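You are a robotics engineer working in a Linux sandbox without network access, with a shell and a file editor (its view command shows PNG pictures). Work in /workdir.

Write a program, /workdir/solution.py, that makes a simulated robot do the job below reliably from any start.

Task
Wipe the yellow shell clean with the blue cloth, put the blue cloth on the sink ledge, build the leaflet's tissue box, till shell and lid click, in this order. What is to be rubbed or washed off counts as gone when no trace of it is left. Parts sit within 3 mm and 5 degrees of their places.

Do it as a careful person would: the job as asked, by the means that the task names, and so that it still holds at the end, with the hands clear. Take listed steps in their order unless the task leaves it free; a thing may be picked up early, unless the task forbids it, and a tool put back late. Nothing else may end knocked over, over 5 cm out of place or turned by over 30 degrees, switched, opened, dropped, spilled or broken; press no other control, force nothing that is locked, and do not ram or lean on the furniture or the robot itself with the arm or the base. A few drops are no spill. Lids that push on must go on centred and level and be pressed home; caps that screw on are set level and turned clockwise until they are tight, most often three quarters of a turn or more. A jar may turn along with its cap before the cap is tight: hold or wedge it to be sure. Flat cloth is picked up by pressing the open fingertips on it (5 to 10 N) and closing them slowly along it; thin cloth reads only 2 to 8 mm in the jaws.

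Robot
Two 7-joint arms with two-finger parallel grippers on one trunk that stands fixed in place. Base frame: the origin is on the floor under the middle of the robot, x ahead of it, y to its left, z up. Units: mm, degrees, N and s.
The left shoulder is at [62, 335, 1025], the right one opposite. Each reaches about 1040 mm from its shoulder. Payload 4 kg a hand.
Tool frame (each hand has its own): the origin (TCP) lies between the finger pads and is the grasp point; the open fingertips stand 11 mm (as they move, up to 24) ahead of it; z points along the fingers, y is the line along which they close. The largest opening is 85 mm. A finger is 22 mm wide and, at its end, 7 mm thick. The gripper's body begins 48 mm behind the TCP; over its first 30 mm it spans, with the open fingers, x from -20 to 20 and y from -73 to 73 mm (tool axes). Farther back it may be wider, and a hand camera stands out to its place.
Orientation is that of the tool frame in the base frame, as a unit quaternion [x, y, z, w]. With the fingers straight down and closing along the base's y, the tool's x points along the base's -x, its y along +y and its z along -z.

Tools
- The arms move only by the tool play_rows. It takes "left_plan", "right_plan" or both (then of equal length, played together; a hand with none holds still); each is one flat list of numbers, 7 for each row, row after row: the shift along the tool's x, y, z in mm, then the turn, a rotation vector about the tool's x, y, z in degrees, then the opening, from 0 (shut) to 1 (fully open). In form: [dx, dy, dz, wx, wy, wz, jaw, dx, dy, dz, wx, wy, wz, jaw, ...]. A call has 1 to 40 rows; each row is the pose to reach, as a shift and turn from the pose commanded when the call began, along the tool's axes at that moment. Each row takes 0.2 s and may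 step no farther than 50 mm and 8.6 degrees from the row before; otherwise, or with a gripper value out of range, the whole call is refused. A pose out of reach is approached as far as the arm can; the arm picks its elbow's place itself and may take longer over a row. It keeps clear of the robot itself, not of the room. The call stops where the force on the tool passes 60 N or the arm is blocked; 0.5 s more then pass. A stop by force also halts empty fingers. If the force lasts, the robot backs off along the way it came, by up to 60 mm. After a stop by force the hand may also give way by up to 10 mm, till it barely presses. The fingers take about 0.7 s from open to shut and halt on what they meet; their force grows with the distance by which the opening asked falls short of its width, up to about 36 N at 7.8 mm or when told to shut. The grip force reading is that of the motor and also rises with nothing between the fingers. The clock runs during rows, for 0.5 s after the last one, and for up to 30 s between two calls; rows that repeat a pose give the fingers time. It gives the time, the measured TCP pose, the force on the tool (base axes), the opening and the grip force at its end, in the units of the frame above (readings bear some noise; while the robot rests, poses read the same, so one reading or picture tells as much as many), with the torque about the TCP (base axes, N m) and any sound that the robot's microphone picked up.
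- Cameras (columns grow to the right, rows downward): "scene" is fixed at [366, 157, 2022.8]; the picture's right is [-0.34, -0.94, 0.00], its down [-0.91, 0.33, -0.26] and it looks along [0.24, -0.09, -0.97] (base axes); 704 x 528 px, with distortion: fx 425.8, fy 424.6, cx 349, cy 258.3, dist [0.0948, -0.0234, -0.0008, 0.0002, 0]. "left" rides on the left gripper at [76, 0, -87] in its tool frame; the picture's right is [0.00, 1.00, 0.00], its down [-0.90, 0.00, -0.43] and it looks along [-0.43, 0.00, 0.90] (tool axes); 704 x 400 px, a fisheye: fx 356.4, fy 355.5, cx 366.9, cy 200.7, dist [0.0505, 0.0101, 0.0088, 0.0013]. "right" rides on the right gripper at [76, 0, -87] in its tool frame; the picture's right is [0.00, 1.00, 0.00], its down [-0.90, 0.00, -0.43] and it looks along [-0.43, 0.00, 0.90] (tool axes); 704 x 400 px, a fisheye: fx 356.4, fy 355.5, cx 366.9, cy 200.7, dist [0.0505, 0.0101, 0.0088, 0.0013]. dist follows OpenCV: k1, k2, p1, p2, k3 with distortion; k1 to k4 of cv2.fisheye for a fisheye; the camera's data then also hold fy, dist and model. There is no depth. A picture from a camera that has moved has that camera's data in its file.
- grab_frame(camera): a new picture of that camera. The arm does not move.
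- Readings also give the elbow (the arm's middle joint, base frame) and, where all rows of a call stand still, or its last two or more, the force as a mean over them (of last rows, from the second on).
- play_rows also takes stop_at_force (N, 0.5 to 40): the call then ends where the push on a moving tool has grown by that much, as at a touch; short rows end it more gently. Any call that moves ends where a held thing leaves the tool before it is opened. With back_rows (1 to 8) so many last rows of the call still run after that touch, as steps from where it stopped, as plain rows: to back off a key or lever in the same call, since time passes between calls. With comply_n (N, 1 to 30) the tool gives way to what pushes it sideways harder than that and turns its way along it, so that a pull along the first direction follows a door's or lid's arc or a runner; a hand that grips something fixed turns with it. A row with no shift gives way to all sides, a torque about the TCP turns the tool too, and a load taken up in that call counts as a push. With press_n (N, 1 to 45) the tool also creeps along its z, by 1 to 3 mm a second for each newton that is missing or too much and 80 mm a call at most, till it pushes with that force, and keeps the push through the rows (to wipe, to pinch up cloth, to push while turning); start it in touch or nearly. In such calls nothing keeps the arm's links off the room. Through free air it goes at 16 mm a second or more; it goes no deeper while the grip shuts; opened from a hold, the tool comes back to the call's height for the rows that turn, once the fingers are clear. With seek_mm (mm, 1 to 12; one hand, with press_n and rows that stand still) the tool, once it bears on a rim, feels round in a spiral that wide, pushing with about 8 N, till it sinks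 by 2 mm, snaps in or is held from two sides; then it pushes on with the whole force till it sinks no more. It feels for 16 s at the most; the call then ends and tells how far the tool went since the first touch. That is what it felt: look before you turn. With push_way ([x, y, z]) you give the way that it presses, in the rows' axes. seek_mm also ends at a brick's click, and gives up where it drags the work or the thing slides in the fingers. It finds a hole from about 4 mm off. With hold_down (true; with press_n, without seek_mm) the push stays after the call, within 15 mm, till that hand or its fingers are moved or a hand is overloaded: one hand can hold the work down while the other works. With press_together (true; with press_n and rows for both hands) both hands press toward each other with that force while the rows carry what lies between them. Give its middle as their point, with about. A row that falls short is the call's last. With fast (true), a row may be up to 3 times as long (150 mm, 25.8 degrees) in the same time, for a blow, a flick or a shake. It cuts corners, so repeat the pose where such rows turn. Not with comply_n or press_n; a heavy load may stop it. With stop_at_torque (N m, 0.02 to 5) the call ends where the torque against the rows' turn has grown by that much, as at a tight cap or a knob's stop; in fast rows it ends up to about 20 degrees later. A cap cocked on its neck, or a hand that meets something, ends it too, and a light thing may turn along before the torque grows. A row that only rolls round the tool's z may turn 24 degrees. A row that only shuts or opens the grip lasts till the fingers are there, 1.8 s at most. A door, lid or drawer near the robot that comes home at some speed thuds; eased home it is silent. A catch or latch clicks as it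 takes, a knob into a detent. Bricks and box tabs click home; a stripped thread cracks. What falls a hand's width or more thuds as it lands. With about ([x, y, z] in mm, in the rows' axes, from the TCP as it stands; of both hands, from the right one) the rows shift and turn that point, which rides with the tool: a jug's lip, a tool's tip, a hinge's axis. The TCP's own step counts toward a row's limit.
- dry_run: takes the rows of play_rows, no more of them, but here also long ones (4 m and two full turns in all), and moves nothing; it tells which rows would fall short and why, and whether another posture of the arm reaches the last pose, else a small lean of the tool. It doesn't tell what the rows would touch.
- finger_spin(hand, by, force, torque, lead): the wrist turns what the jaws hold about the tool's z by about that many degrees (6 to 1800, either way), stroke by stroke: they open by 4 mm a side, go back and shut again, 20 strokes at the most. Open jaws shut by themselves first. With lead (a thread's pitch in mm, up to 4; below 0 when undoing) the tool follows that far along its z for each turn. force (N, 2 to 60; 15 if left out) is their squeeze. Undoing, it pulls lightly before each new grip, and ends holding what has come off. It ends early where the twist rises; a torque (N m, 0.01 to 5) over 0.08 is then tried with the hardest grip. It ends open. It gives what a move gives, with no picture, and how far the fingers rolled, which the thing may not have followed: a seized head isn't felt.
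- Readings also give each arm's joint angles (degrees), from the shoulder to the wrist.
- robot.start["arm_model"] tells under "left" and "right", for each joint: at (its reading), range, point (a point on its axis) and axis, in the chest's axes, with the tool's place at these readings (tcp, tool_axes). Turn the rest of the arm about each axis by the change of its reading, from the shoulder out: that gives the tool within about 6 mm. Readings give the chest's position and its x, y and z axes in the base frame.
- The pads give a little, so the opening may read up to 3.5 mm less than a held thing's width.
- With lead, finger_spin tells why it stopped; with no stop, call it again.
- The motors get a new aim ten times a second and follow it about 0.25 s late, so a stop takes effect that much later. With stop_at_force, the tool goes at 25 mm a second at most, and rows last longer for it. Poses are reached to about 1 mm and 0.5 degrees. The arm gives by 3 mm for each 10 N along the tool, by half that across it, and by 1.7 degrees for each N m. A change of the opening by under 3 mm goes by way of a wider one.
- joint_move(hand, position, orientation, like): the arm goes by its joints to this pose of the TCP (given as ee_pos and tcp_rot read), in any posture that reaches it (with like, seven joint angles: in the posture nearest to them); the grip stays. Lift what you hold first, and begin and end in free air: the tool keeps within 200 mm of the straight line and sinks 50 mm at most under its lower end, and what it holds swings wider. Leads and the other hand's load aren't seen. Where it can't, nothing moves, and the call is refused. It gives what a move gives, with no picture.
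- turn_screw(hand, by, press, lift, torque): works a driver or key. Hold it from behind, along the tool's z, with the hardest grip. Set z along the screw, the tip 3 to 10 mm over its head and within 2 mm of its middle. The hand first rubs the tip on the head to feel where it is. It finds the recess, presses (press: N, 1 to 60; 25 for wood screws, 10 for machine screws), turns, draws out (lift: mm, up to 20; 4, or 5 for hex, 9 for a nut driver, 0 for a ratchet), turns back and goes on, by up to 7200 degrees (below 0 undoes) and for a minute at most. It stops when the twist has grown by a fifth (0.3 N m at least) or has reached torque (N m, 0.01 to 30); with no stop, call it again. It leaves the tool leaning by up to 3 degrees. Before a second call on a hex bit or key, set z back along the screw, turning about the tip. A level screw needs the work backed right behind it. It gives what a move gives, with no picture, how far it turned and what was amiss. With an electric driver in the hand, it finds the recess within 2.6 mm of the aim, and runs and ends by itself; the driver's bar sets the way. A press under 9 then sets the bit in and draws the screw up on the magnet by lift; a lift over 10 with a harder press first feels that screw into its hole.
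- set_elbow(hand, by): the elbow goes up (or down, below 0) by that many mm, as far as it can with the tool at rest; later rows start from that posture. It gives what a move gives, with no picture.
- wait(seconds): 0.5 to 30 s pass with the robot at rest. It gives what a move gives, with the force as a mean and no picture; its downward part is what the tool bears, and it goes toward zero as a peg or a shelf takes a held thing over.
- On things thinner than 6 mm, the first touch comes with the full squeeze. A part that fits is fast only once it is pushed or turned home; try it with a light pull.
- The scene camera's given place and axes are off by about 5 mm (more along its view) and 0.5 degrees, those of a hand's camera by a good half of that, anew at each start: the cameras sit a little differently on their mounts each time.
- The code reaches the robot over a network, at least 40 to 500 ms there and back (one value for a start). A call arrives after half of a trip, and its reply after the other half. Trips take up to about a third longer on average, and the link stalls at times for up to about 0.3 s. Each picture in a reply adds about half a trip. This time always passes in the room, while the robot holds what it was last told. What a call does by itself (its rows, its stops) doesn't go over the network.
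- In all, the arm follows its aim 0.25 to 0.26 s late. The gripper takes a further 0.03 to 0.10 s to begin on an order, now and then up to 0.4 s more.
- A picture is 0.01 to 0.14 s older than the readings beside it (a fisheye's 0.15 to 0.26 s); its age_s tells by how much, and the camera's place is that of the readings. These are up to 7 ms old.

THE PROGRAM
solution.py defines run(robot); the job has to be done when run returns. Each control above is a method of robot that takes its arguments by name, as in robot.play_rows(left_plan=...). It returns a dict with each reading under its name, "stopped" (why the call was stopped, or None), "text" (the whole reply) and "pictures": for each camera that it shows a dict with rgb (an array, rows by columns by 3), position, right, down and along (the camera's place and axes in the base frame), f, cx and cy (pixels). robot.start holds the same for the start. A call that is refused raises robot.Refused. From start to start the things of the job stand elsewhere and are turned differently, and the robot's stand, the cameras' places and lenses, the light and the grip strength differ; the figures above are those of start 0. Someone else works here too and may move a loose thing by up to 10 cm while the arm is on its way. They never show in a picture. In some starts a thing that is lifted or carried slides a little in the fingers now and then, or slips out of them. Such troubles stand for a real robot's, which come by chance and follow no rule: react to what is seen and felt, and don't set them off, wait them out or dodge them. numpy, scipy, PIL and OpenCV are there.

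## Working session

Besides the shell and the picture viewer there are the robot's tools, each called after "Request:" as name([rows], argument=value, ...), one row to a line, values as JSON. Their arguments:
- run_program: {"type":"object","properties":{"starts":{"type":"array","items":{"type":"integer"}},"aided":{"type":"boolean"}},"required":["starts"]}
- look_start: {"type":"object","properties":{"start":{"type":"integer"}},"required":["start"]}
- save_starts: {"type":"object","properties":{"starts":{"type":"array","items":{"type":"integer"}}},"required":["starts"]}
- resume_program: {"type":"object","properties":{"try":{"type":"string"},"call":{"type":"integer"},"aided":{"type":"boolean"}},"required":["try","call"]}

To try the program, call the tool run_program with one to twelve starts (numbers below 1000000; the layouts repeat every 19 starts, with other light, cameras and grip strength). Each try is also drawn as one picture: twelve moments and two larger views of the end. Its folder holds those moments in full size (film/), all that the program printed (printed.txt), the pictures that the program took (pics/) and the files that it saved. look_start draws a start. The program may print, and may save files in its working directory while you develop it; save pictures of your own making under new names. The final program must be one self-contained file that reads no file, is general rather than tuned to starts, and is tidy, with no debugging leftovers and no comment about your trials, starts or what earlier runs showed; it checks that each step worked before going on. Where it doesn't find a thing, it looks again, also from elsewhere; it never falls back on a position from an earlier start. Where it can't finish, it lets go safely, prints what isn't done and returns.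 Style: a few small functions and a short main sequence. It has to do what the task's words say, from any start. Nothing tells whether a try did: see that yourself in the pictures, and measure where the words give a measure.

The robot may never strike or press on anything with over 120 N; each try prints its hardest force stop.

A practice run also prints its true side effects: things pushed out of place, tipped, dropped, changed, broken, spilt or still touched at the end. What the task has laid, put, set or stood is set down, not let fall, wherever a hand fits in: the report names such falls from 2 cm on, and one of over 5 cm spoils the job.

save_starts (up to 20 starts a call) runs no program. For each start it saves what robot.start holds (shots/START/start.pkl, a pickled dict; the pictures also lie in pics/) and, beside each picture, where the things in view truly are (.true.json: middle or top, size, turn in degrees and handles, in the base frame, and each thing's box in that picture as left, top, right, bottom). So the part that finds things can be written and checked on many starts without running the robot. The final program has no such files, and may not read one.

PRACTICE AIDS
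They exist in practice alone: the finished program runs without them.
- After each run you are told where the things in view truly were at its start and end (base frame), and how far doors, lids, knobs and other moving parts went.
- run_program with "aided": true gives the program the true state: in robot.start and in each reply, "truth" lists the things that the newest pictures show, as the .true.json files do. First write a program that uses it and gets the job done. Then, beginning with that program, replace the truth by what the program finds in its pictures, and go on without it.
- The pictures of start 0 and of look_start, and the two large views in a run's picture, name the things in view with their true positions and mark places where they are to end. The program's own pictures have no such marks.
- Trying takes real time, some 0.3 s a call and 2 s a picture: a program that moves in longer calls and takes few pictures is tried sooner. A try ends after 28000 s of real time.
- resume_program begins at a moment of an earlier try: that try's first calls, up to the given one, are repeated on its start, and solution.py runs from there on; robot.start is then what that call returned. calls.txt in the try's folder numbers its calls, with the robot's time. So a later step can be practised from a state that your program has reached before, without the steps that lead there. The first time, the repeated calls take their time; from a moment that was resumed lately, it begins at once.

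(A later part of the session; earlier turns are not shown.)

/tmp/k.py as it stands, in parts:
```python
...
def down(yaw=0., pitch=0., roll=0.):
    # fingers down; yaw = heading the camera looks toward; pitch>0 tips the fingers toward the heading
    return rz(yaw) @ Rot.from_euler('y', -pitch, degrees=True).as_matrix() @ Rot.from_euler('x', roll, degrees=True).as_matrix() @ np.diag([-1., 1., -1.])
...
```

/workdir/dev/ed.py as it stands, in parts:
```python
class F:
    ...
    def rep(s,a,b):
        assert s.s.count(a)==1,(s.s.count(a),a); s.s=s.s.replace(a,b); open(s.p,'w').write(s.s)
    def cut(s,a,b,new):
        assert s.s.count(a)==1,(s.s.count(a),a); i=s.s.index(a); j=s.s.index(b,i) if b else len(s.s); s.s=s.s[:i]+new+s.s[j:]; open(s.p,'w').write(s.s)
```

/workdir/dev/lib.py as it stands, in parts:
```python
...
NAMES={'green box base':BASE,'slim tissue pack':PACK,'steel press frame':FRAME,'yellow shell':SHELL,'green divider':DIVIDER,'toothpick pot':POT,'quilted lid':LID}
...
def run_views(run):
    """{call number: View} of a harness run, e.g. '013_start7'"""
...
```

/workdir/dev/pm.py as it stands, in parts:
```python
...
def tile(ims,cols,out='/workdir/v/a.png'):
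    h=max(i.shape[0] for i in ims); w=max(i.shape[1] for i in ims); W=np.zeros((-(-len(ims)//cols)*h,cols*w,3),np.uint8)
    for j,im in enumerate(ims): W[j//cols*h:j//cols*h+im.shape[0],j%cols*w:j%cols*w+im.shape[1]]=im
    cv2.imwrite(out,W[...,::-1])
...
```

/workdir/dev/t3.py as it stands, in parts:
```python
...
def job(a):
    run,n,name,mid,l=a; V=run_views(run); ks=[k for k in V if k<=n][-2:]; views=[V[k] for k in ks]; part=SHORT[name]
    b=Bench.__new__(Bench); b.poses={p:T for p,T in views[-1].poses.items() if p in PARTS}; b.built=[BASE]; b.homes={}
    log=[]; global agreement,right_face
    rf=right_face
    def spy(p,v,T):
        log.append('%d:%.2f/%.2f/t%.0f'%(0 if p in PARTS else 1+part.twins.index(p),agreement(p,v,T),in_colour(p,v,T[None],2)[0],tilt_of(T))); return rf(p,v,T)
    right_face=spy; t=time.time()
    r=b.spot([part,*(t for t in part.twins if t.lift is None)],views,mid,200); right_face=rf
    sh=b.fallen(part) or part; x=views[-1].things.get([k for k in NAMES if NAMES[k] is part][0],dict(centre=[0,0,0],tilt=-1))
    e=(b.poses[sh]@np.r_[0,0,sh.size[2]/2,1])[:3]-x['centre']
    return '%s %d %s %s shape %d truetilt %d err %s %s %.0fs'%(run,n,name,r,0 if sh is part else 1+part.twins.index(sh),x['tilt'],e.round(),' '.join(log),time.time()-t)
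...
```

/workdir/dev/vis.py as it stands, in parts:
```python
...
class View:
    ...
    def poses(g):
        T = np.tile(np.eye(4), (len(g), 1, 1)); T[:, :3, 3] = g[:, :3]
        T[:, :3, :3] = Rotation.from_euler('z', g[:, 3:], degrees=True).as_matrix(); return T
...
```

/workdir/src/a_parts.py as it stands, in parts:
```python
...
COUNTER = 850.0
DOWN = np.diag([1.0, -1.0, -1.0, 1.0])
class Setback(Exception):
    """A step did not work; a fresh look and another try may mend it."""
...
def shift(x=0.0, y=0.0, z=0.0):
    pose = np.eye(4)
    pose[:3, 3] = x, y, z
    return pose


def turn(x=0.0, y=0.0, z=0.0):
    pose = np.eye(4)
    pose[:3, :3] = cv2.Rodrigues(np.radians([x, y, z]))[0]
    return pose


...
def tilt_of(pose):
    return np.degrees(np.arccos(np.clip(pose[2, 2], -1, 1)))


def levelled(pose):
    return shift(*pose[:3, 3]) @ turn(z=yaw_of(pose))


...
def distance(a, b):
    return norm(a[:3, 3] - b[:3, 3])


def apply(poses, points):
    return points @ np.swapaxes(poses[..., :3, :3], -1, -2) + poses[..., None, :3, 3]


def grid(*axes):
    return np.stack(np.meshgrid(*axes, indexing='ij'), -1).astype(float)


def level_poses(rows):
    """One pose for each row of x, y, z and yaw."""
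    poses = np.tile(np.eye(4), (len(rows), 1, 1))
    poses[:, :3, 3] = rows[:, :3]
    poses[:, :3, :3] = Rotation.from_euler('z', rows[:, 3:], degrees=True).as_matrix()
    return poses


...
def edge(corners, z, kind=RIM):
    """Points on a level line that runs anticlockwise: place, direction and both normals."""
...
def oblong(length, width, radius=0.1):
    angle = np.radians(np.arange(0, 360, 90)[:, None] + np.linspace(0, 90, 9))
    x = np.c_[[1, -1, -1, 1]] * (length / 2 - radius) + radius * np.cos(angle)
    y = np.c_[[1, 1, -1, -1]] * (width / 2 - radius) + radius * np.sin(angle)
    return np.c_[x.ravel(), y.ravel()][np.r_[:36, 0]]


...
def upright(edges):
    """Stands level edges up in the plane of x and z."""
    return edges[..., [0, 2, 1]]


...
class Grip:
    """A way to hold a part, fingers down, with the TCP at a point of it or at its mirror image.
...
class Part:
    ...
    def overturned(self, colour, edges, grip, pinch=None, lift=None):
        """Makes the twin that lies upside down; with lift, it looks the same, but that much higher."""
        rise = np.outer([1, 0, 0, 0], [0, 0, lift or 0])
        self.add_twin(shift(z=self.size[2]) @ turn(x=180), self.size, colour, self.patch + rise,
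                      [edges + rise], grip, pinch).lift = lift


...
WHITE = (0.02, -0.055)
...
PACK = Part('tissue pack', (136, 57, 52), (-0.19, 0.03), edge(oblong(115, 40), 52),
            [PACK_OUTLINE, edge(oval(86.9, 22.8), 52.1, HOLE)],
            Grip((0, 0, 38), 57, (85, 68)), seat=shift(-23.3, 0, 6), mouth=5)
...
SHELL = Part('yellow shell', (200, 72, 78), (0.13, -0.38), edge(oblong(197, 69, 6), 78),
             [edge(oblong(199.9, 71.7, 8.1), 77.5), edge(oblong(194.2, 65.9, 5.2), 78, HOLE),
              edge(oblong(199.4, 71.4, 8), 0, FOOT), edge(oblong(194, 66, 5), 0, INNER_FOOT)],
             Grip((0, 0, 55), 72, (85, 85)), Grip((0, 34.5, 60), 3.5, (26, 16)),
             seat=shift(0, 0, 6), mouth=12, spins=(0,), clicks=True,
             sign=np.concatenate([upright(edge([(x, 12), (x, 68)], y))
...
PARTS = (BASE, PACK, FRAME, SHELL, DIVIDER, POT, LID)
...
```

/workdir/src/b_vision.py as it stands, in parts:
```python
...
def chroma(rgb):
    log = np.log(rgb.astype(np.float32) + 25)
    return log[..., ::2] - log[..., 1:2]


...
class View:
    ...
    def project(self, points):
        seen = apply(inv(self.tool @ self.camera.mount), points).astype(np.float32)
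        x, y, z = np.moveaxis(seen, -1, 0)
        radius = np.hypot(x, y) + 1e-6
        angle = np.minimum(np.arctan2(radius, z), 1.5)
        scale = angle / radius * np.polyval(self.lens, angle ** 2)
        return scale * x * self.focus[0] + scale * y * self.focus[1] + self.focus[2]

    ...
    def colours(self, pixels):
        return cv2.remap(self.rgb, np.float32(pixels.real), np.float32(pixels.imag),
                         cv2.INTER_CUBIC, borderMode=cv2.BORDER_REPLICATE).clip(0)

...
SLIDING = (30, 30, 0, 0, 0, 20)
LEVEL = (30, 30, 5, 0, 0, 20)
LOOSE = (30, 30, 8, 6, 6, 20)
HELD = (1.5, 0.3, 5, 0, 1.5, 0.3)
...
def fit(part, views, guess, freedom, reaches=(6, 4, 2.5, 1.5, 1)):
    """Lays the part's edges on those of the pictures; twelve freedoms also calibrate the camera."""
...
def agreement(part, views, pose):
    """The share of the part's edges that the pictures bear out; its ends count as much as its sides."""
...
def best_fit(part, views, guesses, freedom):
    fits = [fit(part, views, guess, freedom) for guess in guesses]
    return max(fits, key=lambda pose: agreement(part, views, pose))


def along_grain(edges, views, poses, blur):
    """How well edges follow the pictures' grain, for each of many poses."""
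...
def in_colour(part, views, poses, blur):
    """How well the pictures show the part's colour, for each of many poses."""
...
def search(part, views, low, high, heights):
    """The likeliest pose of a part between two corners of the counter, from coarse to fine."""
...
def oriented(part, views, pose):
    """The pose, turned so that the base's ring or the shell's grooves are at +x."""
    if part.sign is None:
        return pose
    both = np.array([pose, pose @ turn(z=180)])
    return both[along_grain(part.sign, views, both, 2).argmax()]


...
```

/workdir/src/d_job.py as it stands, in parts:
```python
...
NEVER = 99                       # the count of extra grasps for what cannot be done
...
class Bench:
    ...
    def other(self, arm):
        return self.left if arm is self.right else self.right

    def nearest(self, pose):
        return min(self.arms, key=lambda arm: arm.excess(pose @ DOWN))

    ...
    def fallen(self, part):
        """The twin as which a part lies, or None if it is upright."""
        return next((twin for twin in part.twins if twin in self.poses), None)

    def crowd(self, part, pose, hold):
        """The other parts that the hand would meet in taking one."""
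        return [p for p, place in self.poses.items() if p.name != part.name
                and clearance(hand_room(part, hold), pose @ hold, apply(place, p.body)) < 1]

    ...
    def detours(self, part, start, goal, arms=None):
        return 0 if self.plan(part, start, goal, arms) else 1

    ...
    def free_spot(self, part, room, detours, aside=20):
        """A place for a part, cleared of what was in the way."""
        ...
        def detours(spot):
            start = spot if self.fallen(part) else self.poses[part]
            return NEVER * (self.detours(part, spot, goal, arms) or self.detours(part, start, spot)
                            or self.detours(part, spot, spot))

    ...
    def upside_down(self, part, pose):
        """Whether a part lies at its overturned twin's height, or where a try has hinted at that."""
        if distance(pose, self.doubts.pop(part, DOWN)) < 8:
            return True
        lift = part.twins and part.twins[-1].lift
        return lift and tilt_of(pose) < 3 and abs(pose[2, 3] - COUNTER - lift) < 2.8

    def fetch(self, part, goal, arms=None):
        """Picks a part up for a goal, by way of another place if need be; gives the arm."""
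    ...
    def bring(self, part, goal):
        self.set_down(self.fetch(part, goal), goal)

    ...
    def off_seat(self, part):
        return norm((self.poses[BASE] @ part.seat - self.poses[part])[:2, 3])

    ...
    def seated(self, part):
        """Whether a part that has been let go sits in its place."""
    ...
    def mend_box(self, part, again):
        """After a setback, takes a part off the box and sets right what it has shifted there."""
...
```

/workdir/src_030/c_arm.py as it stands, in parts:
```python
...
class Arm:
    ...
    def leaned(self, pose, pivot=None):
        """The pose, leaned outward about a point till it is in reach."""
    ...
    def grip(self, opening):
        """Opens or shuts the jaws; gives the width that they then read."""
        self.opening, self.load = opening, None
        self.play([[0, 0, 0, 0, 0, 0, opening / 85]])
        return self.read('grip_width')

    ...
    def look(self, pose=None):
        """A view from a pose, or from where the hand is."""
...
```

```bash
cd /workdir/dev; cat > e34.py <<'E'
from ed import F
a=F('a')
a.rep("def barrel(radius, heights):",'''def side_wall(length, low, high, y, ends_y):
    """The outline of a part's +y wall, whose rounded ends stand back to ends_y."""
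    corners = np.c_[length / 2 * np.array([-1, 1, 1, -1, -1]), [low, low, high, high, low]]
    return [upright(edge(corners[i:i + 2], ends_y if i % 2 else y)) for i in range(4)]


def barrel(radius, heights):''')
a.cut("PACK.fallen(WHITE","PACK.overturned(",'''PACK.fallen(WHITE, upright(edge(oblong(115, 36) + (0, 26), 28.5)), side_wall(133, 0.4, 51.6, 24.7, 26.5),
            Grip((0, 48, 43), 52, (76, 64), 90))
SHELL.fallen((0.15, -0.53), upright(edge(oblong(170, 56) + (0, 39), 36)), side_wall(195.4, 0, 78, 35.5, 33.7),
             Grip((0, 48, 66), 78, (85, 85), 90), slants=[(24, 0)])
''')
a.rep("""Grip((-7, 0, 15), 65, (76, 74)), spins=(0,), yaws=range(0, 360, 9))""","""Grip((-7, 0, 15), 65, (76, 74)), spins=(0,), yaws=range(0, 360, 9),
                                slants=[(0, 18)])""")
a.rep("seat=shift(0, 0, 6), mouth=12, spins=(0,), clicks=True,","seat=shift(0, 0, 6), mouth=12, spins=(0,), clicks=True, slants=[(0, 24), (24, 0)],")
a.rep("sign=None, clicks=False):","sign=None, clicks=False, slants=()):")
a.rep("""        self.spins, self.yaws, self.sign = spins, yaws, sign
""","""        self.spins, self.yaws, self.sign = spins, yaws, sign
        self.slants = [turn(way * x, way * y) for x, y in slants for way in (1, -1)]
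""")
a.rep("""mouth: how far above its seat it can catch.
""","""mouth: how far above its seat it can catch.
    slants: turns about x and y by which it may lean on something.
""")
b=F('b')
b.rep("def search(part, views, low, high, heights):","def search(part, views, low, high, heights, slant):")
b.rep("colour = in_colour(part, views, level_poses(rows), blur)","colour = in_colour(part, views, level_poses(rows) @ slant, blur)")
b.rep("""        rows = rows[np.argsort(-along_grain(edges, views, level_poses(rows), blur) * np.sqrt(colour))]
""","""        grain = along_grain(edges, views, level_poses(rows) @ slant, blur)
        rows = rows[np.argsort(-grain * np.sqrt(colour))]
""")
b.cut("    slants = [(0, 0)]","def oriented(",'''    return best_fit(part, views, level_poses(rows) @ slant, LOOSE)


def right_face(part, views, pose):
    """Whether pack or shell shows the colour that it should; their outlines are much the same all round."""
    return in_colour(part, views, pose[None], 2)[0] >= {PACK.name: 0.4, SHELL.name: 0.6}.get(part.name, 0)


''')
d=F('d')
d.rep("        self.doubts = {}      # where a part lay when a try hinted that it is upside down",
"        self.overturned = {}      # by name: where a part lies that has proved to be upside down\n        self.jammed = False")
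d.rep("""        for shape in shapes:
            near, reach = middle, span
""","""        leaning = [(shape, slant) for shape in shapes for slant in shape.slants if self.homes]
        for shape, slant in [(shape, np.eye(4)) for shape in shapes] + leaning:
            near, reach = middle, span
""")
d.rep("[COUNTER + h for h in heights])","[COUNTER + h for h in heights], slant)")
d.rep("""        self.poses.pop(self.fallen(part), None)
""","""        if shape is part and distance(pose, self.overturned.get(part.name, DOWN)) < 12:
            shape, pose = part.twins[-1], pose @ shift(z=-part.twins[-1].lift)
        self.poses.pop(self.fallen(part), None)
""")
d.rep("""        if tilt_of(pose) < 2.5 and agreement(part, views, level) > agreement(part, views, pose) - 0.15:
            pose = level
""","""        slight = tilt_of(pose) < (2.5 if part in PARTS else 8)
        if slight and agreement(part, views, level) > agreement(part, views, pose) - 0.15:
            pose = level
""")
d.rep("""        askew = abs((inv(pose) @ goal)[2, 1])
        if not max""","""        askew = abs((inv(pose) @ goal)[2, 1])
        self.overturned.pop(part.name, None)
        if not max""")
d.rep("self.doubts[part] = pose\n","self.overturned[part.name] = pose\n")
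d.rep("self.doubts[part] = self.poses[part]","self.overturned[part.name] = self.poses[part]")
d.cut("        def detours(spot):\n            start = spot if self.fallen","    def fetch(",'''        def detours(spot):
            start = spot if self.fallen(part) else self.poses[part]
            if self.detours(part, spot, goal, arms) or self.detours(part, start, spot):
                return NEVER
            taker = self.other(self.nearest(self.poses[part]))
            return self.detours(part, spot, spot, [taker]) if self.fallen(part) else 0

        self.bring(part, self.free_spot(part, part.room, detours))

''')
d.rep("""            if self.upside_down(part, pose):
                self.poses[part.twins[-1]] = pose @ shift(z=-part.twins[-1].lift)
            elif distance""","""            if part.lies_overturned(pose):
                self.overturned[part.name] = pose
                raise Setback('it lies upside down')
            if distance""")
a.rep("""    def add_twin(self""",'''    def lies_overturned(self, pose):
        """Whether the part is seen at the height at which it would seem to be if upside down."""
        return tilt_of(pose) < 3 and any(abs(pose[2, 3] - COUNTER - twin.lift) < 2.8
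                                         for twin in self.twins if twin.lift)

    def add_twin(self''')
d.rep("""        raise Setback('it would not go in')
""","""        self.jammed = True
        raise Setback('it would not go in')
""")
d.rep("    def mend_box(self, part, again):","    def mend_box(self, part):")
d.rep("self.mend_box(part, again)","self.mend_box(part)")
d.rep("""        on_box = self.off_seat(part) < 110""","""        jammed, self.jammed = self.jammed, False
        on_box = self.off_seat(part) < 110""")
d.rep("(part is SHELL and again % 3 == 0 or not self.seated(below))","(jammed or not self.seated(below))")
d.rep("""        return part.pinch is part.grip or not any(self.crowd(part, pose, hold) for hold in part.grip.holds)
""","""        if part.pinch is part.grip:
            return True
        if part.name == SHELL.name and askew(pose, self.nearest(pose).leaned(pose @ part.grip.holds[0])) > 0.3:
            return False
        return not any(self.crowd(part, pose, hold) for hold in part.grip.holds)
""")
d.rep("""                askew = abs((inv(pose) @ pick)[2, 1]) * 100
""","")
d.rep("+ 5 * askew - 8","+ 500 * askew(pose, pick) - 8")
d.rep("""        askew = abs((inv(pose) @ goal)[2, 1])
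""","")
d.rep("grip.width + 2.5 + 40 * askew:","grip.width + 2.5 + 40 * askew(pose, goal):")
d.rep("def squared(grip, hold):",'''def askew(pose, hand):
    """The sine of the angle by which a hand closes out of a part's level."""
    return abs((inv(pose) @ hand)[2, 1])


def squared(grip, hold):''')
d.rep("""            views, askew = [arm.look()], arm.read""","""            views, wide = [arm.look()], arm.read""")
d.rep("((-9, 0, 9) if askew else (0,))","((-9, 0, 9) if wide else (0,))")
d.rep("HELD_ASKEW if askew else HELD","HELD_ASKEW if wide else HELD")
d.rep("""            off, askew = inv(seat)""".strip(),"off, lean = inv(seat)")
d.rep("tilt_of(askew) < 4.5 and abs(askew[2, 3]) < 4.5","tilt_of(lean) < 4.5 and abs(lean[2, 3]) < 4.5")
E
python3 e34.py; cd ..; ./mk.sh; grep -n askew src/d_job.py | cut -c1-140; cd dev; cat > t6.py <<'E'
from lib import *
def show(run,ns,shape,free=LOOSE):
    V=run_views(run); vs=[V[max(k for k in V if k<=n)] for n in ns]; T=vs[-1].poses[shape]; P=fit(shape,vs,fit(shape,vs[:1],T,SLIDING,(10,6,4,2.5,1.5)),free); L=fit(shape,vs,levelled(P),LEVEL,(2.5,1.5,1))
    x=vs[-1].things[[k for k in NAMES if NAMES[k].name==shape.name][0]]
    for Q in P,L: print(run,ns,[round(float(agreement(shape,[v],Q)),2) for v in vs],'tilt %.1f'%tilt_of(Q),((Q@np.r_[0,0,shape.size[2]/2,1])[:3]-x['centre']).round(1),in_colour(shape,vs,Q[None],2).round(2))
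for ns in (151,154),(176,179),(236,239): show('031_start117',ns,PACK.twins[0])
show('031_start120',(306,309),SHELL.twins[0]); show('031_start120',(278,281),SHELL.twins[0])
for run,ns,shape in ('031_start117',(167,194,208,254),PACK.twins[0]),('031_start120',(297,),SHELL.twins[0]):
    V=run_views(run)
    for n in ns:
        v=V[n]; x=v.things[[k for k in NAMES if NAMES[k].name==shape.name][0]]
        for hold in shape.grip.holds:
            Q=best_fit(shape,[v],[shift(z=-z)@v.tool@inv(hold) for z in range(0,36,7)],HELD); e=(Q@np.r_[0,0,shape.size[2]/2,1])[:3]-x['centre']
            if norm(e)<40: print(run,n,e.round(1),round(agreement(shape,[v],Q),2)); break
E
python3 t6.py; OMP_NUM_THREADS=1 timeout 400 python3 t3.py shell 031 031 2>&1 | cut -c1-210
```

```text
26:def askew(pose, hand):
101:        if part.name == SHELL.name and askew(pose, self.nearest(pose).leaned(pose @ part.grip.holds[0])) > 0.3:
127:                        + 500 * askew(pose, pick) - 8 * room.clip(max=12).sum() - 15 * pick[2, 3])
322:        """Sees anew where the load is in the hand, since it may have slid down or be gripped askew."""
381:        if not max(grip.width - 2.5, 1) < arm.grip(0) < grip.width + 2.5 + 40 * askew(pose, goal):
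031_start117 (151, 154) [0.76, 0.47] tilt 8.4 [-0.2 -1.2  0.5] [0.47]
031_start117 (151, 154) [0.41, 0.18] tilt 0.0 [ 0.3 -4.9  1.8] [0.62]
031_start117 (176, 179) [0.74, 0.59] tilt 7.9 [3.4 0.8 1.7] [0.52]
031_start117 (176, 179) [0.5, 0.2] tilt 0.0 [8.6 2.1 1.5] [0.75]
031_start117 (236, 239) [0.69, 0.72] tilt 2.7 [1.5 0.3 0.2] [0.47]
031_start117 (236, 239) [0.36, 0.6] tilt 0.0 [2.1 0.9 0.4] [0.47]
031_start120 (306, 309) [0.95, 0.91] tilt 0.6 [-1.  -0.  -0.2] [0.85]
031_start120 (306, 309) [0.85, 0.91] tilt 0.0 [-0.6 -0.1 -0.4] [0.85]
031_start120 (278, 281) [0.92, 0.79] tilt 1.4 [-0.2 -0.6 -0.2] [0.85]
031_start120 (278, 281) [0.78, 0.89] tilt 0.0 [-0.7 -0.3 -0.3] [0.85]
031_start117 167 [-1.1  0.4 -4.6] 0.33
031_start117 194 [  1.5 -12.8  -6.9] 0.39
031_start117 208 [-2.7  1.   5.4] 0.64
031_start117 254 [-0.9 -2.3  2.7] 0.52
031_start120 297 [-0.  -0.2 -0.4] 0.56
multiprocessing.pool.RemoteTraceback: 
"""
Traceback (most recent call last):
  File "/workdir/dev/t3.py", line 21, in job
    r=b.spot([part,*(t for t in part.twins if t.lift is None)],views,mid,200); right_face=rf
  File "cd", line 383, in spot
AttributeError: 'Bench' object has no attribute 'overturned'
"""

The above exception was the direct cause of the following exception:

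Traceback (most recent call last):
  File "/workdir/dev/t3.py", line 25, in <module>
    for s in mp.Pool(os.cpu_count()).imap(job,jobs): print(s,flush=True)
             ~~~~~~~~~~~~~~~~~~~~~~~~~~~~^^^^^^^^^^
AttributeError: 'Bench' object has no attribute 'overturned'
```

```bash
cd /workdir/dev; sed -i 's/b.built=\[BASE\]; b.homes={}/b.built=[BASE]; b.homes={0:0}; b.overturned={}/' t3.py; cat > t7.py <<'E'
from lib import *
ims=[]
for run,n in ('031_start117',176),('031_start117',151),('030_start13',127),('030_start13',118):
    V=run_views(run); v=V[max(k for k in V if k<=n)]; x=v.things['slim tissue pack']; T=shift(*x['centre'][:2],850)@turn(z=x['yaw'])
    pts=grid(np.arange(-35,35,.25),np.arange(-80,80,.25),[57])[:,:,0][...,[1,0,2]]
    c=v.colours(v.project(apply(T,pts))); ims.append(np.clip(c*1.3,0,255).astype(np.uint8))
    ch=chroma(c)-v.camera.white; print(run,n,'rows y=-28..28 by 4'); print(np.median(ch[28:256:16,120:520],1).round(2).T)
tile(ims,2)
E
python3 t7.py; OMP_NUM_THREADS=1 timeout 500 python3 t3.py shell 031 031 2>&1 | cut -c1-230
```

```text
031_start117 176 rows y=-28..28 by 4
[[ 0.   -0.02  0.03  0.03  0.01  0.    0.03  0.03  0.03  0.03 -0.04 -0.19 -0.19 -0.01  0.02]
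 [-0.    0.   -0.06 -0.06 -0.05 -0.04 -0.06 -0.06 -0.06 -0.06 -0.03  0.03  0.02 -0.05 -0.06]]
031_start117 151 rows y=-28..28 by 4
[[-0.14 -0.17  0.03  0.02 -0.01 -0.01  0.03  0.02  0.02  0.03 -0.03 -0.19 -0.19 -0.    0.04]
 [ 0.04  0.03 -0.06 -0.06 -0.04 -0.04 -0.06 -0.06 -0.06 -0.06 -0.03  0.03  0.03 -0.02 -0.03]]
030_start13 127 rows y=-28..28 by 4
[[-0.02 -0.16  0.03  0.02  0.01  0.01  0.03  0.02  0.02  0.03 -0.07 -0.19 -0.17  0.   -0.  ]
 [-0.02  0.01 -0.05 -0.05 -0.03 -0.03 -0.05 -0.05 -0.05 -0.05 -0.01  0.04  0.03 -0.04  0.01]]
030_start13 118 rows y=-28..28 by 4
[[ 0.   -0.08  0.03  0.02 -0.02 -0.02  0.03  0.02  0.02  0.03 -0.03 -0.16 -0.15 -0.02  0.  ]
 [ 0.    0.   -0.05 -0.05 -0.03 -0.03 -0.05 -0.05 -0.05 -0.05 -0.02  0.03  0.03 -0.03  0.01]]
031_start114 246 shell True shape 0 truetilt 180 err [1. 2. 1.] 0:0.76/0.78/t2 1:0.44/0.64/t9 0:0.47/0.62/t11 0:0.42/0.57/t8 0:0.48/0.46/t22 0:0.35/0.57/t20 1:0.53/0.36/t13 1:0.42/0.41/t23 17s
031_start114 272 shell True shape 0 truetilt 180 err [-0.  0.  0.] 0:0.88/0.88/t0 3s
031_start114 370 shell True shape 0 truetilt 180 err [-0.  0.  0.] 0:0.86/0.88/t0 2s
031_start114 558 shell True shape 0 truetilt 180 err [-0.  0. -0.] 0:0.87/0.87/t0 2s
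031_start114 608 shell True shape 1 truetilt 90 err [-1. -1. -0.] 0:0.45/0.71/t4 1:0.91/0.91/t2 4s
031_start117 219 shell True shape 0 truetilt 0 err [-1. -0. -0.] 0:0.91/0.90/t0 2s
031_start117 387 shell True shape 0 truetilt 27 err [ 0. -1.  1.] 0:0.44/0.63/t2 1:0.51/0.25/t15 0:0.41/0.48/t24 0:0.80/0.85/t27 0:0.36/0.51/t20 0:0.35/0.56/t20 1:0.41/0.21/t20 1:0.61/0.44/t27 15s
031_start117 432 shell False shape 0 truetilt 25 err [121. 434. -21.] 0:0.38/0.60/t2 1:0.53/0.47/t1 0:0.39/0.58/t23 0:0.23/0.52/t28 0:0.22/0.48/t26 0:0.22/0.67/t26 1:0.44/0.55/t28 1:0.47/0.55/t35 14s
031_start117 450 shell False shape 0 truetilt 25 err [136. 433. -29.] 0:0.28/0.58/t3 1:0.50/0.48/t3 0:0.32/0.54/t27 0:0.28/0.56/t28 0:0.36/0.60/t23 0:0.23/0.60/t25 1:0.46/0.47/t28 1:0.50/0.54/t35 15s
031_start117 556 shell False shape 0 truetilt 0 err [-30. 577.  -1.] 0:0.28/0.64/t6 1:0.55/0.51/t4 0:0.35/0.54/t26 0:0.25/0.60/t24 0:0.26/0.52/t23 0:0.28/0.54/t28 1:0.48/0.56/t9 1:0.49/0.54/t25 15s
031_start117 729 shell False shape 0 truetilt 0 err [100. 586.   4.] 0:0.45/0.55/t4 1:0.74/0.39/t4 0:0.42/0.57/t22 0:0.30/0.56/t26 0:0.45/0.58/t23 0:0.23/0.60/t26 1:0.43/0.47/t23 1:0.58/0.42/t20 15s
031_start117 747 shell False shape 0 truetilt 0 err [-33. 552. -25.] 0:0.26/0.51/t2 1:0.59/0.51/t2 0:0.34/0.60/t21 0:0.22/0.51/t23 0:0.27/0.54/t22 0:0.26/0.59/t23 1:0.56/0.58/t20 1:0.55/0.58/t20 14s
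031_start117 773 shell False shape 0 truetilt 0 err [105. 581.   6.] 0:0.44/0.61/t5 1:0.63/0.42/t8 0:0.40/0.57/t22 0:0.31/0.57/t25 0:0.47/0.43/t23 0:0.22/0.59/t26 1:0.46/0.46/t22 1:0.52/0.43/t23 15s
031_start120 224 shell True shape 0 truetilt 0 err [0. 1. 1.] 0:0.77/0.83/t0 1:0.71/0.19/t10 0:0.37/0.55/t17 0:0.43/0.61/t11 0:0.47/0.59/t13 0:0.55/0.58/t21 1:0.41/0.23/t18 1:0.69/0.24/t11 14s
031_start120 269 shell True shape 1 truetilt 90 err [ 0. -0.  0.] 0:0.35/0.62/t3 1:0.82/0.91/t2 3s
031_start120 316 shell True shape 1 truetilt 90 err [-1. -0.  1.] 0:0.26/0.51/t2 1:0.79/0.89/t1 0:0.29/0.59/t13 0:0.21/0.62/t22 0:0.29/0.45/t15 0:0.23/0.65/t21 1:0.79/0.89/t1 1:0.79/0.88/t1 14s
031_start120 423 shell True shape 1 truetilt 90 err [ 1. -2.  0.] 0:0.29/0.67/t6 1:0.73/0.90/t2 0:0.29/0.55/t19 0:0.20/0.62/t23 0:0.44/0.24/t25 0:0.39/0.27/t23 1:0.73/0.90/t2 1:0.73/0.90/t2 15s
031_start13 132 shell True shape 0 truetilt 0 err [ 0. -1.  0.] 0:0.86/0.84/t0 2s
031_start13 258 shell False shape 0 truetilt 0 err [ 715. -269.  850.] 0:0.32/0.45/t2 1:0.47/0.38/t3 0:0.23/0.55/t22 0:0.23/0.48/t28 0:0.25/0.46/t28 0:0.28/0.58/t21 1:0.38/0.49/t25 1:0.42/0.44/t20 15s
031_start13 290 shell False shape 0 truetilt 0 err [712. -68. 878.] 0:0.25/0.58/t1 1:0.46/0.44/t5 0:0.27/0.62/t24 0:0.26/0.60/t34 0:0.22/0.61/t22 0:0.25/0.48/t24 1:0.44/0.55/t23 1:0.55/0.50/t25 14s
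031_start13 314 shell False shape 0 truetilt 0 err [828.  23. 865.] 0:0.30/0.57/t3 1:0.56/0.46/t3 0:0.32/0.53/t26 0:0.36/0.45/t22 0:0.39/0.60/t25 0:0.30/0.65/t26 1:0.41/0.47/t27 1:0.45/0.48/t26 15s
031_start13 419 shell False shape 0 truetilt 0 err [829.  36. 865.] 0:0.31/0.54/t6 1:0.51/0.45/t3 0:0.34/0.51/t26 0:0.25/0.51/t22 0:0.33/0.63/t24 0:0.29/0.66/t25 1:0.50/0.52/t33 1:0.50/0.53/t33 15s
031_start13 457 shell False shape 0 truetilt 0 err [804.  40. 883.] 0:0.34/0.56/t2 1:0.53/0.45/t0 0:0.46/0.51/t27 0:0.21/0.48/t24 0:0.23/0.48/t25 0:0.31/0.56/t21 1:0.46/0.52/t32 1:0.46/0.52/t26 14s
031_start13 483 shell False shape 0 truetilt 0 err [825.  42. 861.] 0:0.31/0.54/t6 1:0.54/0.47/t3 0:0.31/0.54/t24 0:0.29/0.52/t32 0:0.26/0.56/t23 0:0.23/0.63/t23 1:0.49/0.51/t33 1:0.48/0.51/t34 14s
031_start13 590 shell False shape 0 truetilt 0 err [809.  44. 875.] 0:0.35/0.54/t4 1:0.52/0.46/t1 0:0.33/0.55/t20 0:0.22/0.50/t28 0:0.18/0.53/t28 0:0.24/0.61/t23 1:0.46/0.52/t28 1:0.45/0.52/t27 14s
031_start13 616 shell False shape 0 truetilt 0 err [826.  43. 862.] 0:0.33/0.51/t5 1:0.54/0.46/t4 0:0.33/0.54/t22 0:0.26/0.50/t25 0:0.37/0.52/t26 0:0.26/0.63/t24 1:0.47/0.53/t28 1:0.49/0.51/t34 14s
```

View /workdir/v/a.png

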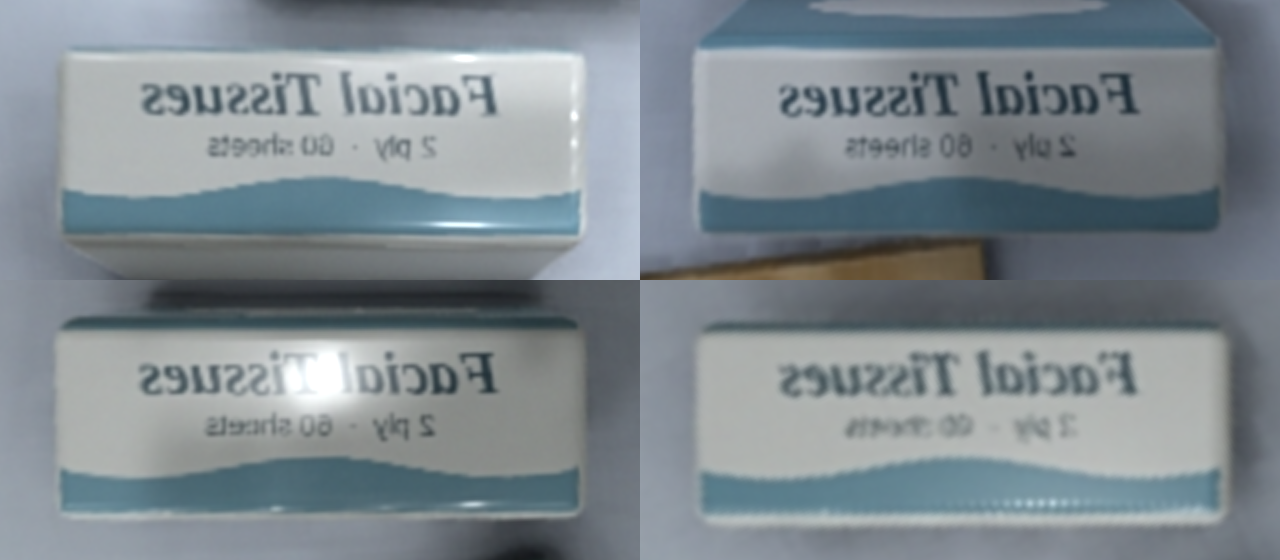

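```bash
cd /workdir; ls; wc -l src/*.py solution.py; cp -r src src_032pre; cat src/a_parts.py
```

```text
dev
lf.sh
lg.sh
mk.sh
pics
runs
shots
sm.sh
solution.py
src
src_016
src_021
src_024
src_026
src_029
src_030
start0
v
   267 src/a_parts.py
   246 src/b_vision.py
   165 src/c_arm.py
   798 src/d_job.py
  1479 solution.py
  2955 total
"""Wipe the shell, lay the cloth on the sink ledge and build the slim tissue box.

Poses are 4 x 4 matrices in the base frame, in mm and degrees. A part's origin is the middle
of its underside and its x runs along it; on base and shell, +x is the pot's end.
"""
import contextlib
import copy
import itertools
import re

import cv2
import numpy as np
from numpy.linalg import inv, norm
from scipy.ndimage import maximum_filter1d
from scipy.spatial.transform import Rotation

COUNTER = 850.0
DOWN = np.diag([1.0, -1.0, -1.0, 1.0])


class Setback(Exception):
    """A step did not work; a fresh look and another try may mend it."""

    def __init__(self, reason, dropped_at=None):
        super().__init__(reason)
        self.dropped_at = dropped_at


class GiveUp(Exception):
    """A step failed in all of its tries."""


# ---------------------------------------------------------------- geometry

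def shift(x=0.0, y=0.0, z=0.0):
    pose = np.eye(4)
    pose[:3, 3] = x, y, z
    return pose


def turn(x=0.0, y=0.0, z=0.0):
    pose = np.eye(4)
    pose[:3, :3] = cv2.Rodrigues(np.radians([x, y, z]))[0]
    return pose


def nudge(numbers):
    return shift(*numbers[:3]) @ turn(*numbers[3:])


def rotvec(pose):
    return Rotation.from_matrix(pose[:3, :3]).as_rotvec(degrees=True)


def yaw_of(pose):
    return np.degrees(np.arctan2(pose[1, 0] - pose[0, 1], pose[0, 0] + pose[1, 1]))


def tilt_of(pose):
    return np.degrees(np.arccos(np.clip(pose[2, 2], -1, 1)))


def levelled(pose):
    return shift(*pose[:3, 3]) @ turn(z=yaw_of(pose))


def on_counter(pose):
    return shift(*pose[:2, 3], COUNTER) @ turn(z=yaw_of(pose))


def distance(a, b):
    return norm(a[:3, 3] - b[:3, 3])


def apply(poses, points):
    return points @ np.swapaxes(poses[..., :3, :3], -1, -2) + poses[..., None, :3, 3]


def grid(*axes):
    return np.stack(np.meshgrid(*axes, indexing='ij'), -1).astype(float)


def level_poses(rows):
    """One pose for each row of x, y, z and yaw."""
    poses = np.tile(np.eye(4), (len(rows), 1, 1))
    poses[:, :3, 3] = rows[:, :3]
    poses[:, :3, :3] = Rotation.from_euler('z', rows[:, 3:], degrees=True).as_matrix()
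    return poses


def fingertip(opening):
    """How far the fingertips stand ahead of the TCP."""
    return np.interp(opening, [17, 35, 51, 68, 85], [24.3, 23.1, 20.6, 16.8, 11])


# ---------------------------------------------------------------- the parts

# The normals of the two faces that meet at an edge, each as (upward, outward). An edge shows
# where just one of them faces the camera, so that RIM and HOLE always do.
TOP, FOOT, INNER_FOOT = ((1, 0), (0, 1)), ((-1, 0), (0, 1)), ((-1, 0), (0, -1))
RIM, HOLE = ((1, 0), (-1, 0.05)), ((1, 0), (-1, -0.05))


def edge(corners, z, kind=RIM):
    """Points on a level line that runs anticlockwise: place, direction and both normals."""
    corners = np.c_[corners, np.full(len(corners), float(z))]
    along = np.r_[0, np.cumsum(norm(np.diff(corners, axis=0), axis=1))]
    count = max(int(along[-1] / 4), 1)
    steps = (np.arange(count) + 0.5) * along[-1] / count
    before, place, after = (np.stack([np.interp(steps + d, along, c) for c in corners.T], 1)
                            for d in (-0.3, 0, 0.3))
    direction = (after - before) / norm(after - before, axis=1, keepdims=True)
    normals = [out * np.cross(direction, [0, 0, 1]) + [0, 0, up] for up, out in kind]
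    return np.stack([place, direction, *normals], 1)


def oblong(length, width, radius=0.1):
    angle = np.radians(np.arange(0, 360, 90)[:, None] + np.linspace(0, 90, 9))
    x = np.c_[[1, -1, -1, 1]] * (length / 2 - radius) + radius * np.cos(angle)
    y = np.c_[[1, 1, -1, -1]] * (width / 2 - radius) + radius * np.sin(angle)
    return np.c_[x.ravel(), y.ravel()][np.r_[:36, 0]]


def oval(length, width, x=0):
    angle = np.radians(np.arange(0, 361, 6))
    return np.c_[x + length / 2 * np.cos(angle), width / 2 * np.sin(angle)]


def upright(edges):
    """Stands level edges up in the plane of x and z."""
    return edges[..., [0, 2, 1]]


def side_wall(length, low, high, y, ends_y):
    """The outline of a part's +y wall, whose rounded ends stand back to ends_y."""
    corners = np.c_[length / 2 * np.array([-1, 1, 1, -1, -1]), [low, low, high, high, low]]
    return [upright(edge(corners[i:i + 2], ends_y if i % 2 else y)) for i in range(4)]


def barrel(radius, heights):
    """The sides of an upright cylinder."""
    spoke = lambda angle: turn(z=angle)[:3, 0]
    return np.array([[radius * spoke(a) + [0, 0, z], [0, 0, 1], spoke(a - 9), spoke(a + 9)]
                     for a in range(0, 360, 18) for z in heights])


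class Grip:
    """A way to hold a part, fingers down, with the TCP at a point of it or at its mirror image.

    width: what the jaws then read.  jaws: their opening to take and to leave the part.
    """

    def __init__(self, point, width, jaws, yaw=0):
        self.width, self.jaws = width, jaws
        self.holds = [turn(z=side) @ shift(*point) @ turn(z=yaw + flip) @ DOWN
                      for side in ((0, 180) if point[1] or yaw else (0,)) for flip in (0, 180)]


class Part:
    """What a part looks like, how it is held and where it belongs in the box.

    colour: its chroma at the points of patch.  sign: edges that only its +x end has.
    grip: how it is built in.  pinch: how it is taken out of a tight or slanting place.
    spins: turns that leave it the same.  mouth: how far above its seat it can catch.
    slants: turns about x and y by which it may lean on something.
    """

    def __init__(self, name, size, colour, patch, edges, grip, pinch=None, seat=None,
                 mouth=0, spins=(0, 180), yaws=range(0, 180, 9), sign=None, clicks=False, slants=()):
        self.name, self.size, self.colour = name, np.array(size, float), np.array(colour)
        self.patch, self.edges = patch[::max(len(patch) // 12, 1)], np.concatenate(edges)
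        self.grip, self.pinch = grip, pinch or grip
        self.seat, self.mouth, self.clicks = seat, mouth, clicks
        self.spins, self.yaws, self.sign = spins, yaws, sign
        self.slants = [turn(way * x, way * y) for x, y in slants for way in (1, -1)]
        self.body = grid(*(np.linspace(-s / 2, s / 2, int(s / 20) + 2) for s in size[:2]),
                         [0, size[2]]).reshape(-1, 3)
        self.room = [(-self.size / 2 - (20, 45, 300), self.size / 2 + (20, 45, 300))]
        self.twins, self.tipping, self.lift = [], np.eye(4), None

    def grip_at(self, hold):
        return self.grip if any(hold is usual for usual in self.grip.holds) else self.pinch

    def lies_overturned(self, pose):
        """Whether the part is seen at the height at which it would seem to be if upside down."""
        return tilt_of(pose) < 3 and any(abs(pose[2, 3] - COUNTER - twin.lift) < 2.8
                                         for twin in self.twins if twin.lift)

    def add_twin(self, tipping, *description, **traits):
        """Makes a twin: the same thing lying some other way, in which it has the pose tipping."""
        twin = Part(self.name, *description, **traits)
        twin.tipping = tipping
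        self.twins.append(twin)
        return twin

    def fallen(self, colour, patch, edges, grip, **traits):
        """Makes the twin that lies on its side, with its top toward +x."""
        width, depth, height = self.size
        tipping = shift(-height / 2, 0, depth / 2) @ turn(y=90) @ turn(z=90)
        tip = lambda e: e @ tipping[:3, :3].T + np.outer([1, 0, 0, 0], tipping[:3, 3])
        return self.add_twin(tipping, (height, width, depth), colour, tip(patch), [tip(e) for e in edges],
                             grip, **traits)

    def overturned(self, colour, edges, grip, pinch=None, lift=None):
        """Makes the twin that lies upside down; with lift, it looks the same, but that much higher."""
        rise = np.outer([1, 0, 0, 0], [0, 0, lift or 0])
        self.add_twin(shift(z=self.size[2]) @ turn(x=180), self.size, colour, self.patch + rise,
                      [edges + rise], grip, pinch).lift = lift


DIVIDER_OUTLINE = [(32.4, 14), (32.4, 50.5), (20, 50.5), (19.7, 67), (17, 70),
                   (-17, 70), (-19.7, 67), (-20, 50.5), (-32.4, 50.5), (-32.4, 14)]
DIVIDER_FOOT = [(-32.4, 14), (-32.4, 0), (32.4, 0), (32.4, 14)]
PACK_OUTLINE = edge(oblong(134.1, 55, 5.2), 49.4)
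WHITE = (0.02, -0.055)
BASE = Part('green base', (209, 81, 18), (-0.62, -0.33), edge(oblong(185, 55), 12),
            [edge(oblong(208.6, 80.7, 12.7), 17.9, TOP)],
            Grip((0, 38.7, 32), 3.5, (26, 16)), seat=shift(), spins=(0,),
            sign=np.concatenate([edge(oval(38.6, 38.6, 75.5), 10.3),
                                 edge([(47.5, -20), (47.5, 20)], 10.3)]))
PACK = Part('tissue pack', (136, 57, 52), (-0.19, 0.03), edge(oblong(115, 40), 52),
            [PACK_OUTLINE, edge(oval(86.9, 22.8), 52.1, HOLE)],
            Grip((0, 0, 38), 57, (85, 68)), seat=shift(-23.3, 0, 6), mouth=5)
FRAME = Part('steel frame', (132, 56, 17), (0.03, -0.04), edge(oblong(122, 42), 3),
             [edge(oblong(131.7, 55.1), 2.5)]
             + [edge(side * np.array([(45, 14.2), (-45, 14.2)]), 2.6, HOLE) for side in (-1, 1)],
             Grip((0, 0, 11), 56, (70, 66)), Grip((55, 0, 28), 2, (20, 16), 90),
             seat=shift(-23.3, 0, 58), mouth=6)
SHELL = Part('yellow shell', (200, 72, 78), (0.13, -0.38), edge(oblong(197, 69, 6), 78),
             [edge(oblong(199.9, 71.7, 8.1), 77.5), edge(oblong(194.2, 65.9, 5.2), 78, HOLE),
              edge(oblong(199.4, 71.4, 8), 0, FOOT), edge(oblong(194, 66, 5), 0, INNER_FOOT)],
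             Grip((0, 0, 55), 72, (85, 85)), Grip((0, 34.5, 60), 3.5, (26, 16)),
             seat=shift(0, 0, 6), mouth=12, spins=(0,), clicks=True, slants=[(0, 24), (24, 0)],
             sign=np.concatenate([upright(edge([(x, 12), (x, 68)], y))
                                  for x in (47.3, 56.4) for y in (-28, 28)]))
DIVIDER = Part('green divider', (65, 3, 70), (-0.33, -0.33), upright(edge(oblong(30, 24) + (0, 48), 0)),
               [upright(edge(DIVIDER_OUTLINE, 1.4, TOP)), upright(edge(DIVIDER_OUTLINE, -1.4, FOOT))],
               Grip((0, 0, 78), 3, (20, 7)), seat=shift(51.8, 0, 6) @ turn(z=90), mouth=78)
POT = Part('toothpick pot', (34, 34, 94), (0.65, -0.15), edge(oval(24, 24), 87),
           [edge(oval(33.5, 33.5), 90.5, TOP), edge(oval(34.2, 34.2), 72.6, FOOT),
            edge(oval(33.3, 33.3), 1, FOOT), barrel(16.8, range(10, 90, 10))],
           Grip((0, 0, 90), 34, (42, 39)), seat=shift(75.5, 0, 6), mouth=5,
           spins=range(0, 360, 30), yaws=[0])
LID = Part('quilted lid', (150, 72, 14), (0.05, -0.115), edge(oblong(120, 48), 14),
           [edge(oblong(149.7, 72.1, 7.7), 13.4, TOP), edge(oblong(149.8, 71.6, 7.7), 5.8, FOOT),
            edge(oblong(86, 23.3, 11.6), 13.4, HOLE)],
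           Grip((0, 0, 22), 72, (85, 85)), Grip((0, 23.8, 28), 24, (38, 34)),
           seat=shift(-25, 0, 78), mouth=6, clicks=True)
FALLEN_POT = POT.fallen(POT.colour, POT.patch, [POT.edges], Grip((-12, 0, 27), 34, (56, 48)),
                        spins=(0,), yaws=range(0, 360, 9))
FALLEN_DIVIDER = DIVIDER.fallen(BASE.colour, DIVIDER.patch, [DIVIDER.edges, upright(edge(DIVIDER_FOOT, 0))],
                                Grip((-7, 0, 15), 65, (76, 74)), spins=(0,), yaws=range(0, 360, 9),
                                slants=[(0, 18)])
PACK.fallen(WHITE, upright(edge(oblong(115, 36) + (0, 26), 28.5)), side_wall(133, 0.4, 51.6, 24.7, 26.5),
            Grip((0, 48, 43), 52, (76, 64), 90))
SHELL.fallen((0.15, -0.53), upright(edge(oblong(170, 56) + (0, 39), 36)), side_wall(195.4, 0, 78, 35.5, 33.7),
             Grip((0, 48, 66), 78, (85, 85), 90), slants=[(24, 0)])
PACK.overturned(WHITE, PACK_OUTLINE, Grip((48, 0, 38), 57, (85, 68)))
SHELL.overturned(SHELL.colour, SHELL.edges, Grip((48, 0, 55), 72, (85, 85)), SHELL.pinch, 0)
FRAME.overturned(FRAME.colour, FRAME.edges, Grip((40, 0, 29), 56, (70, 66)),
                 Grip((0, 21, 34), 13.5, (26, 22)), 14.5)
LID.overturned(LID.colour, LID.edges, Grip((40, 0, 17), 72, (85, 85)), Grip((0, 23.8, 24), 24, (38, 34)), -5.8)
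PARTS = (BASE, PACK, FRAME, SHELL, DIVIDER, POT, LID)
CLOTH = 'blue cloth'
ON_BOARD = (DIVIDER, LID, FRAME)
```

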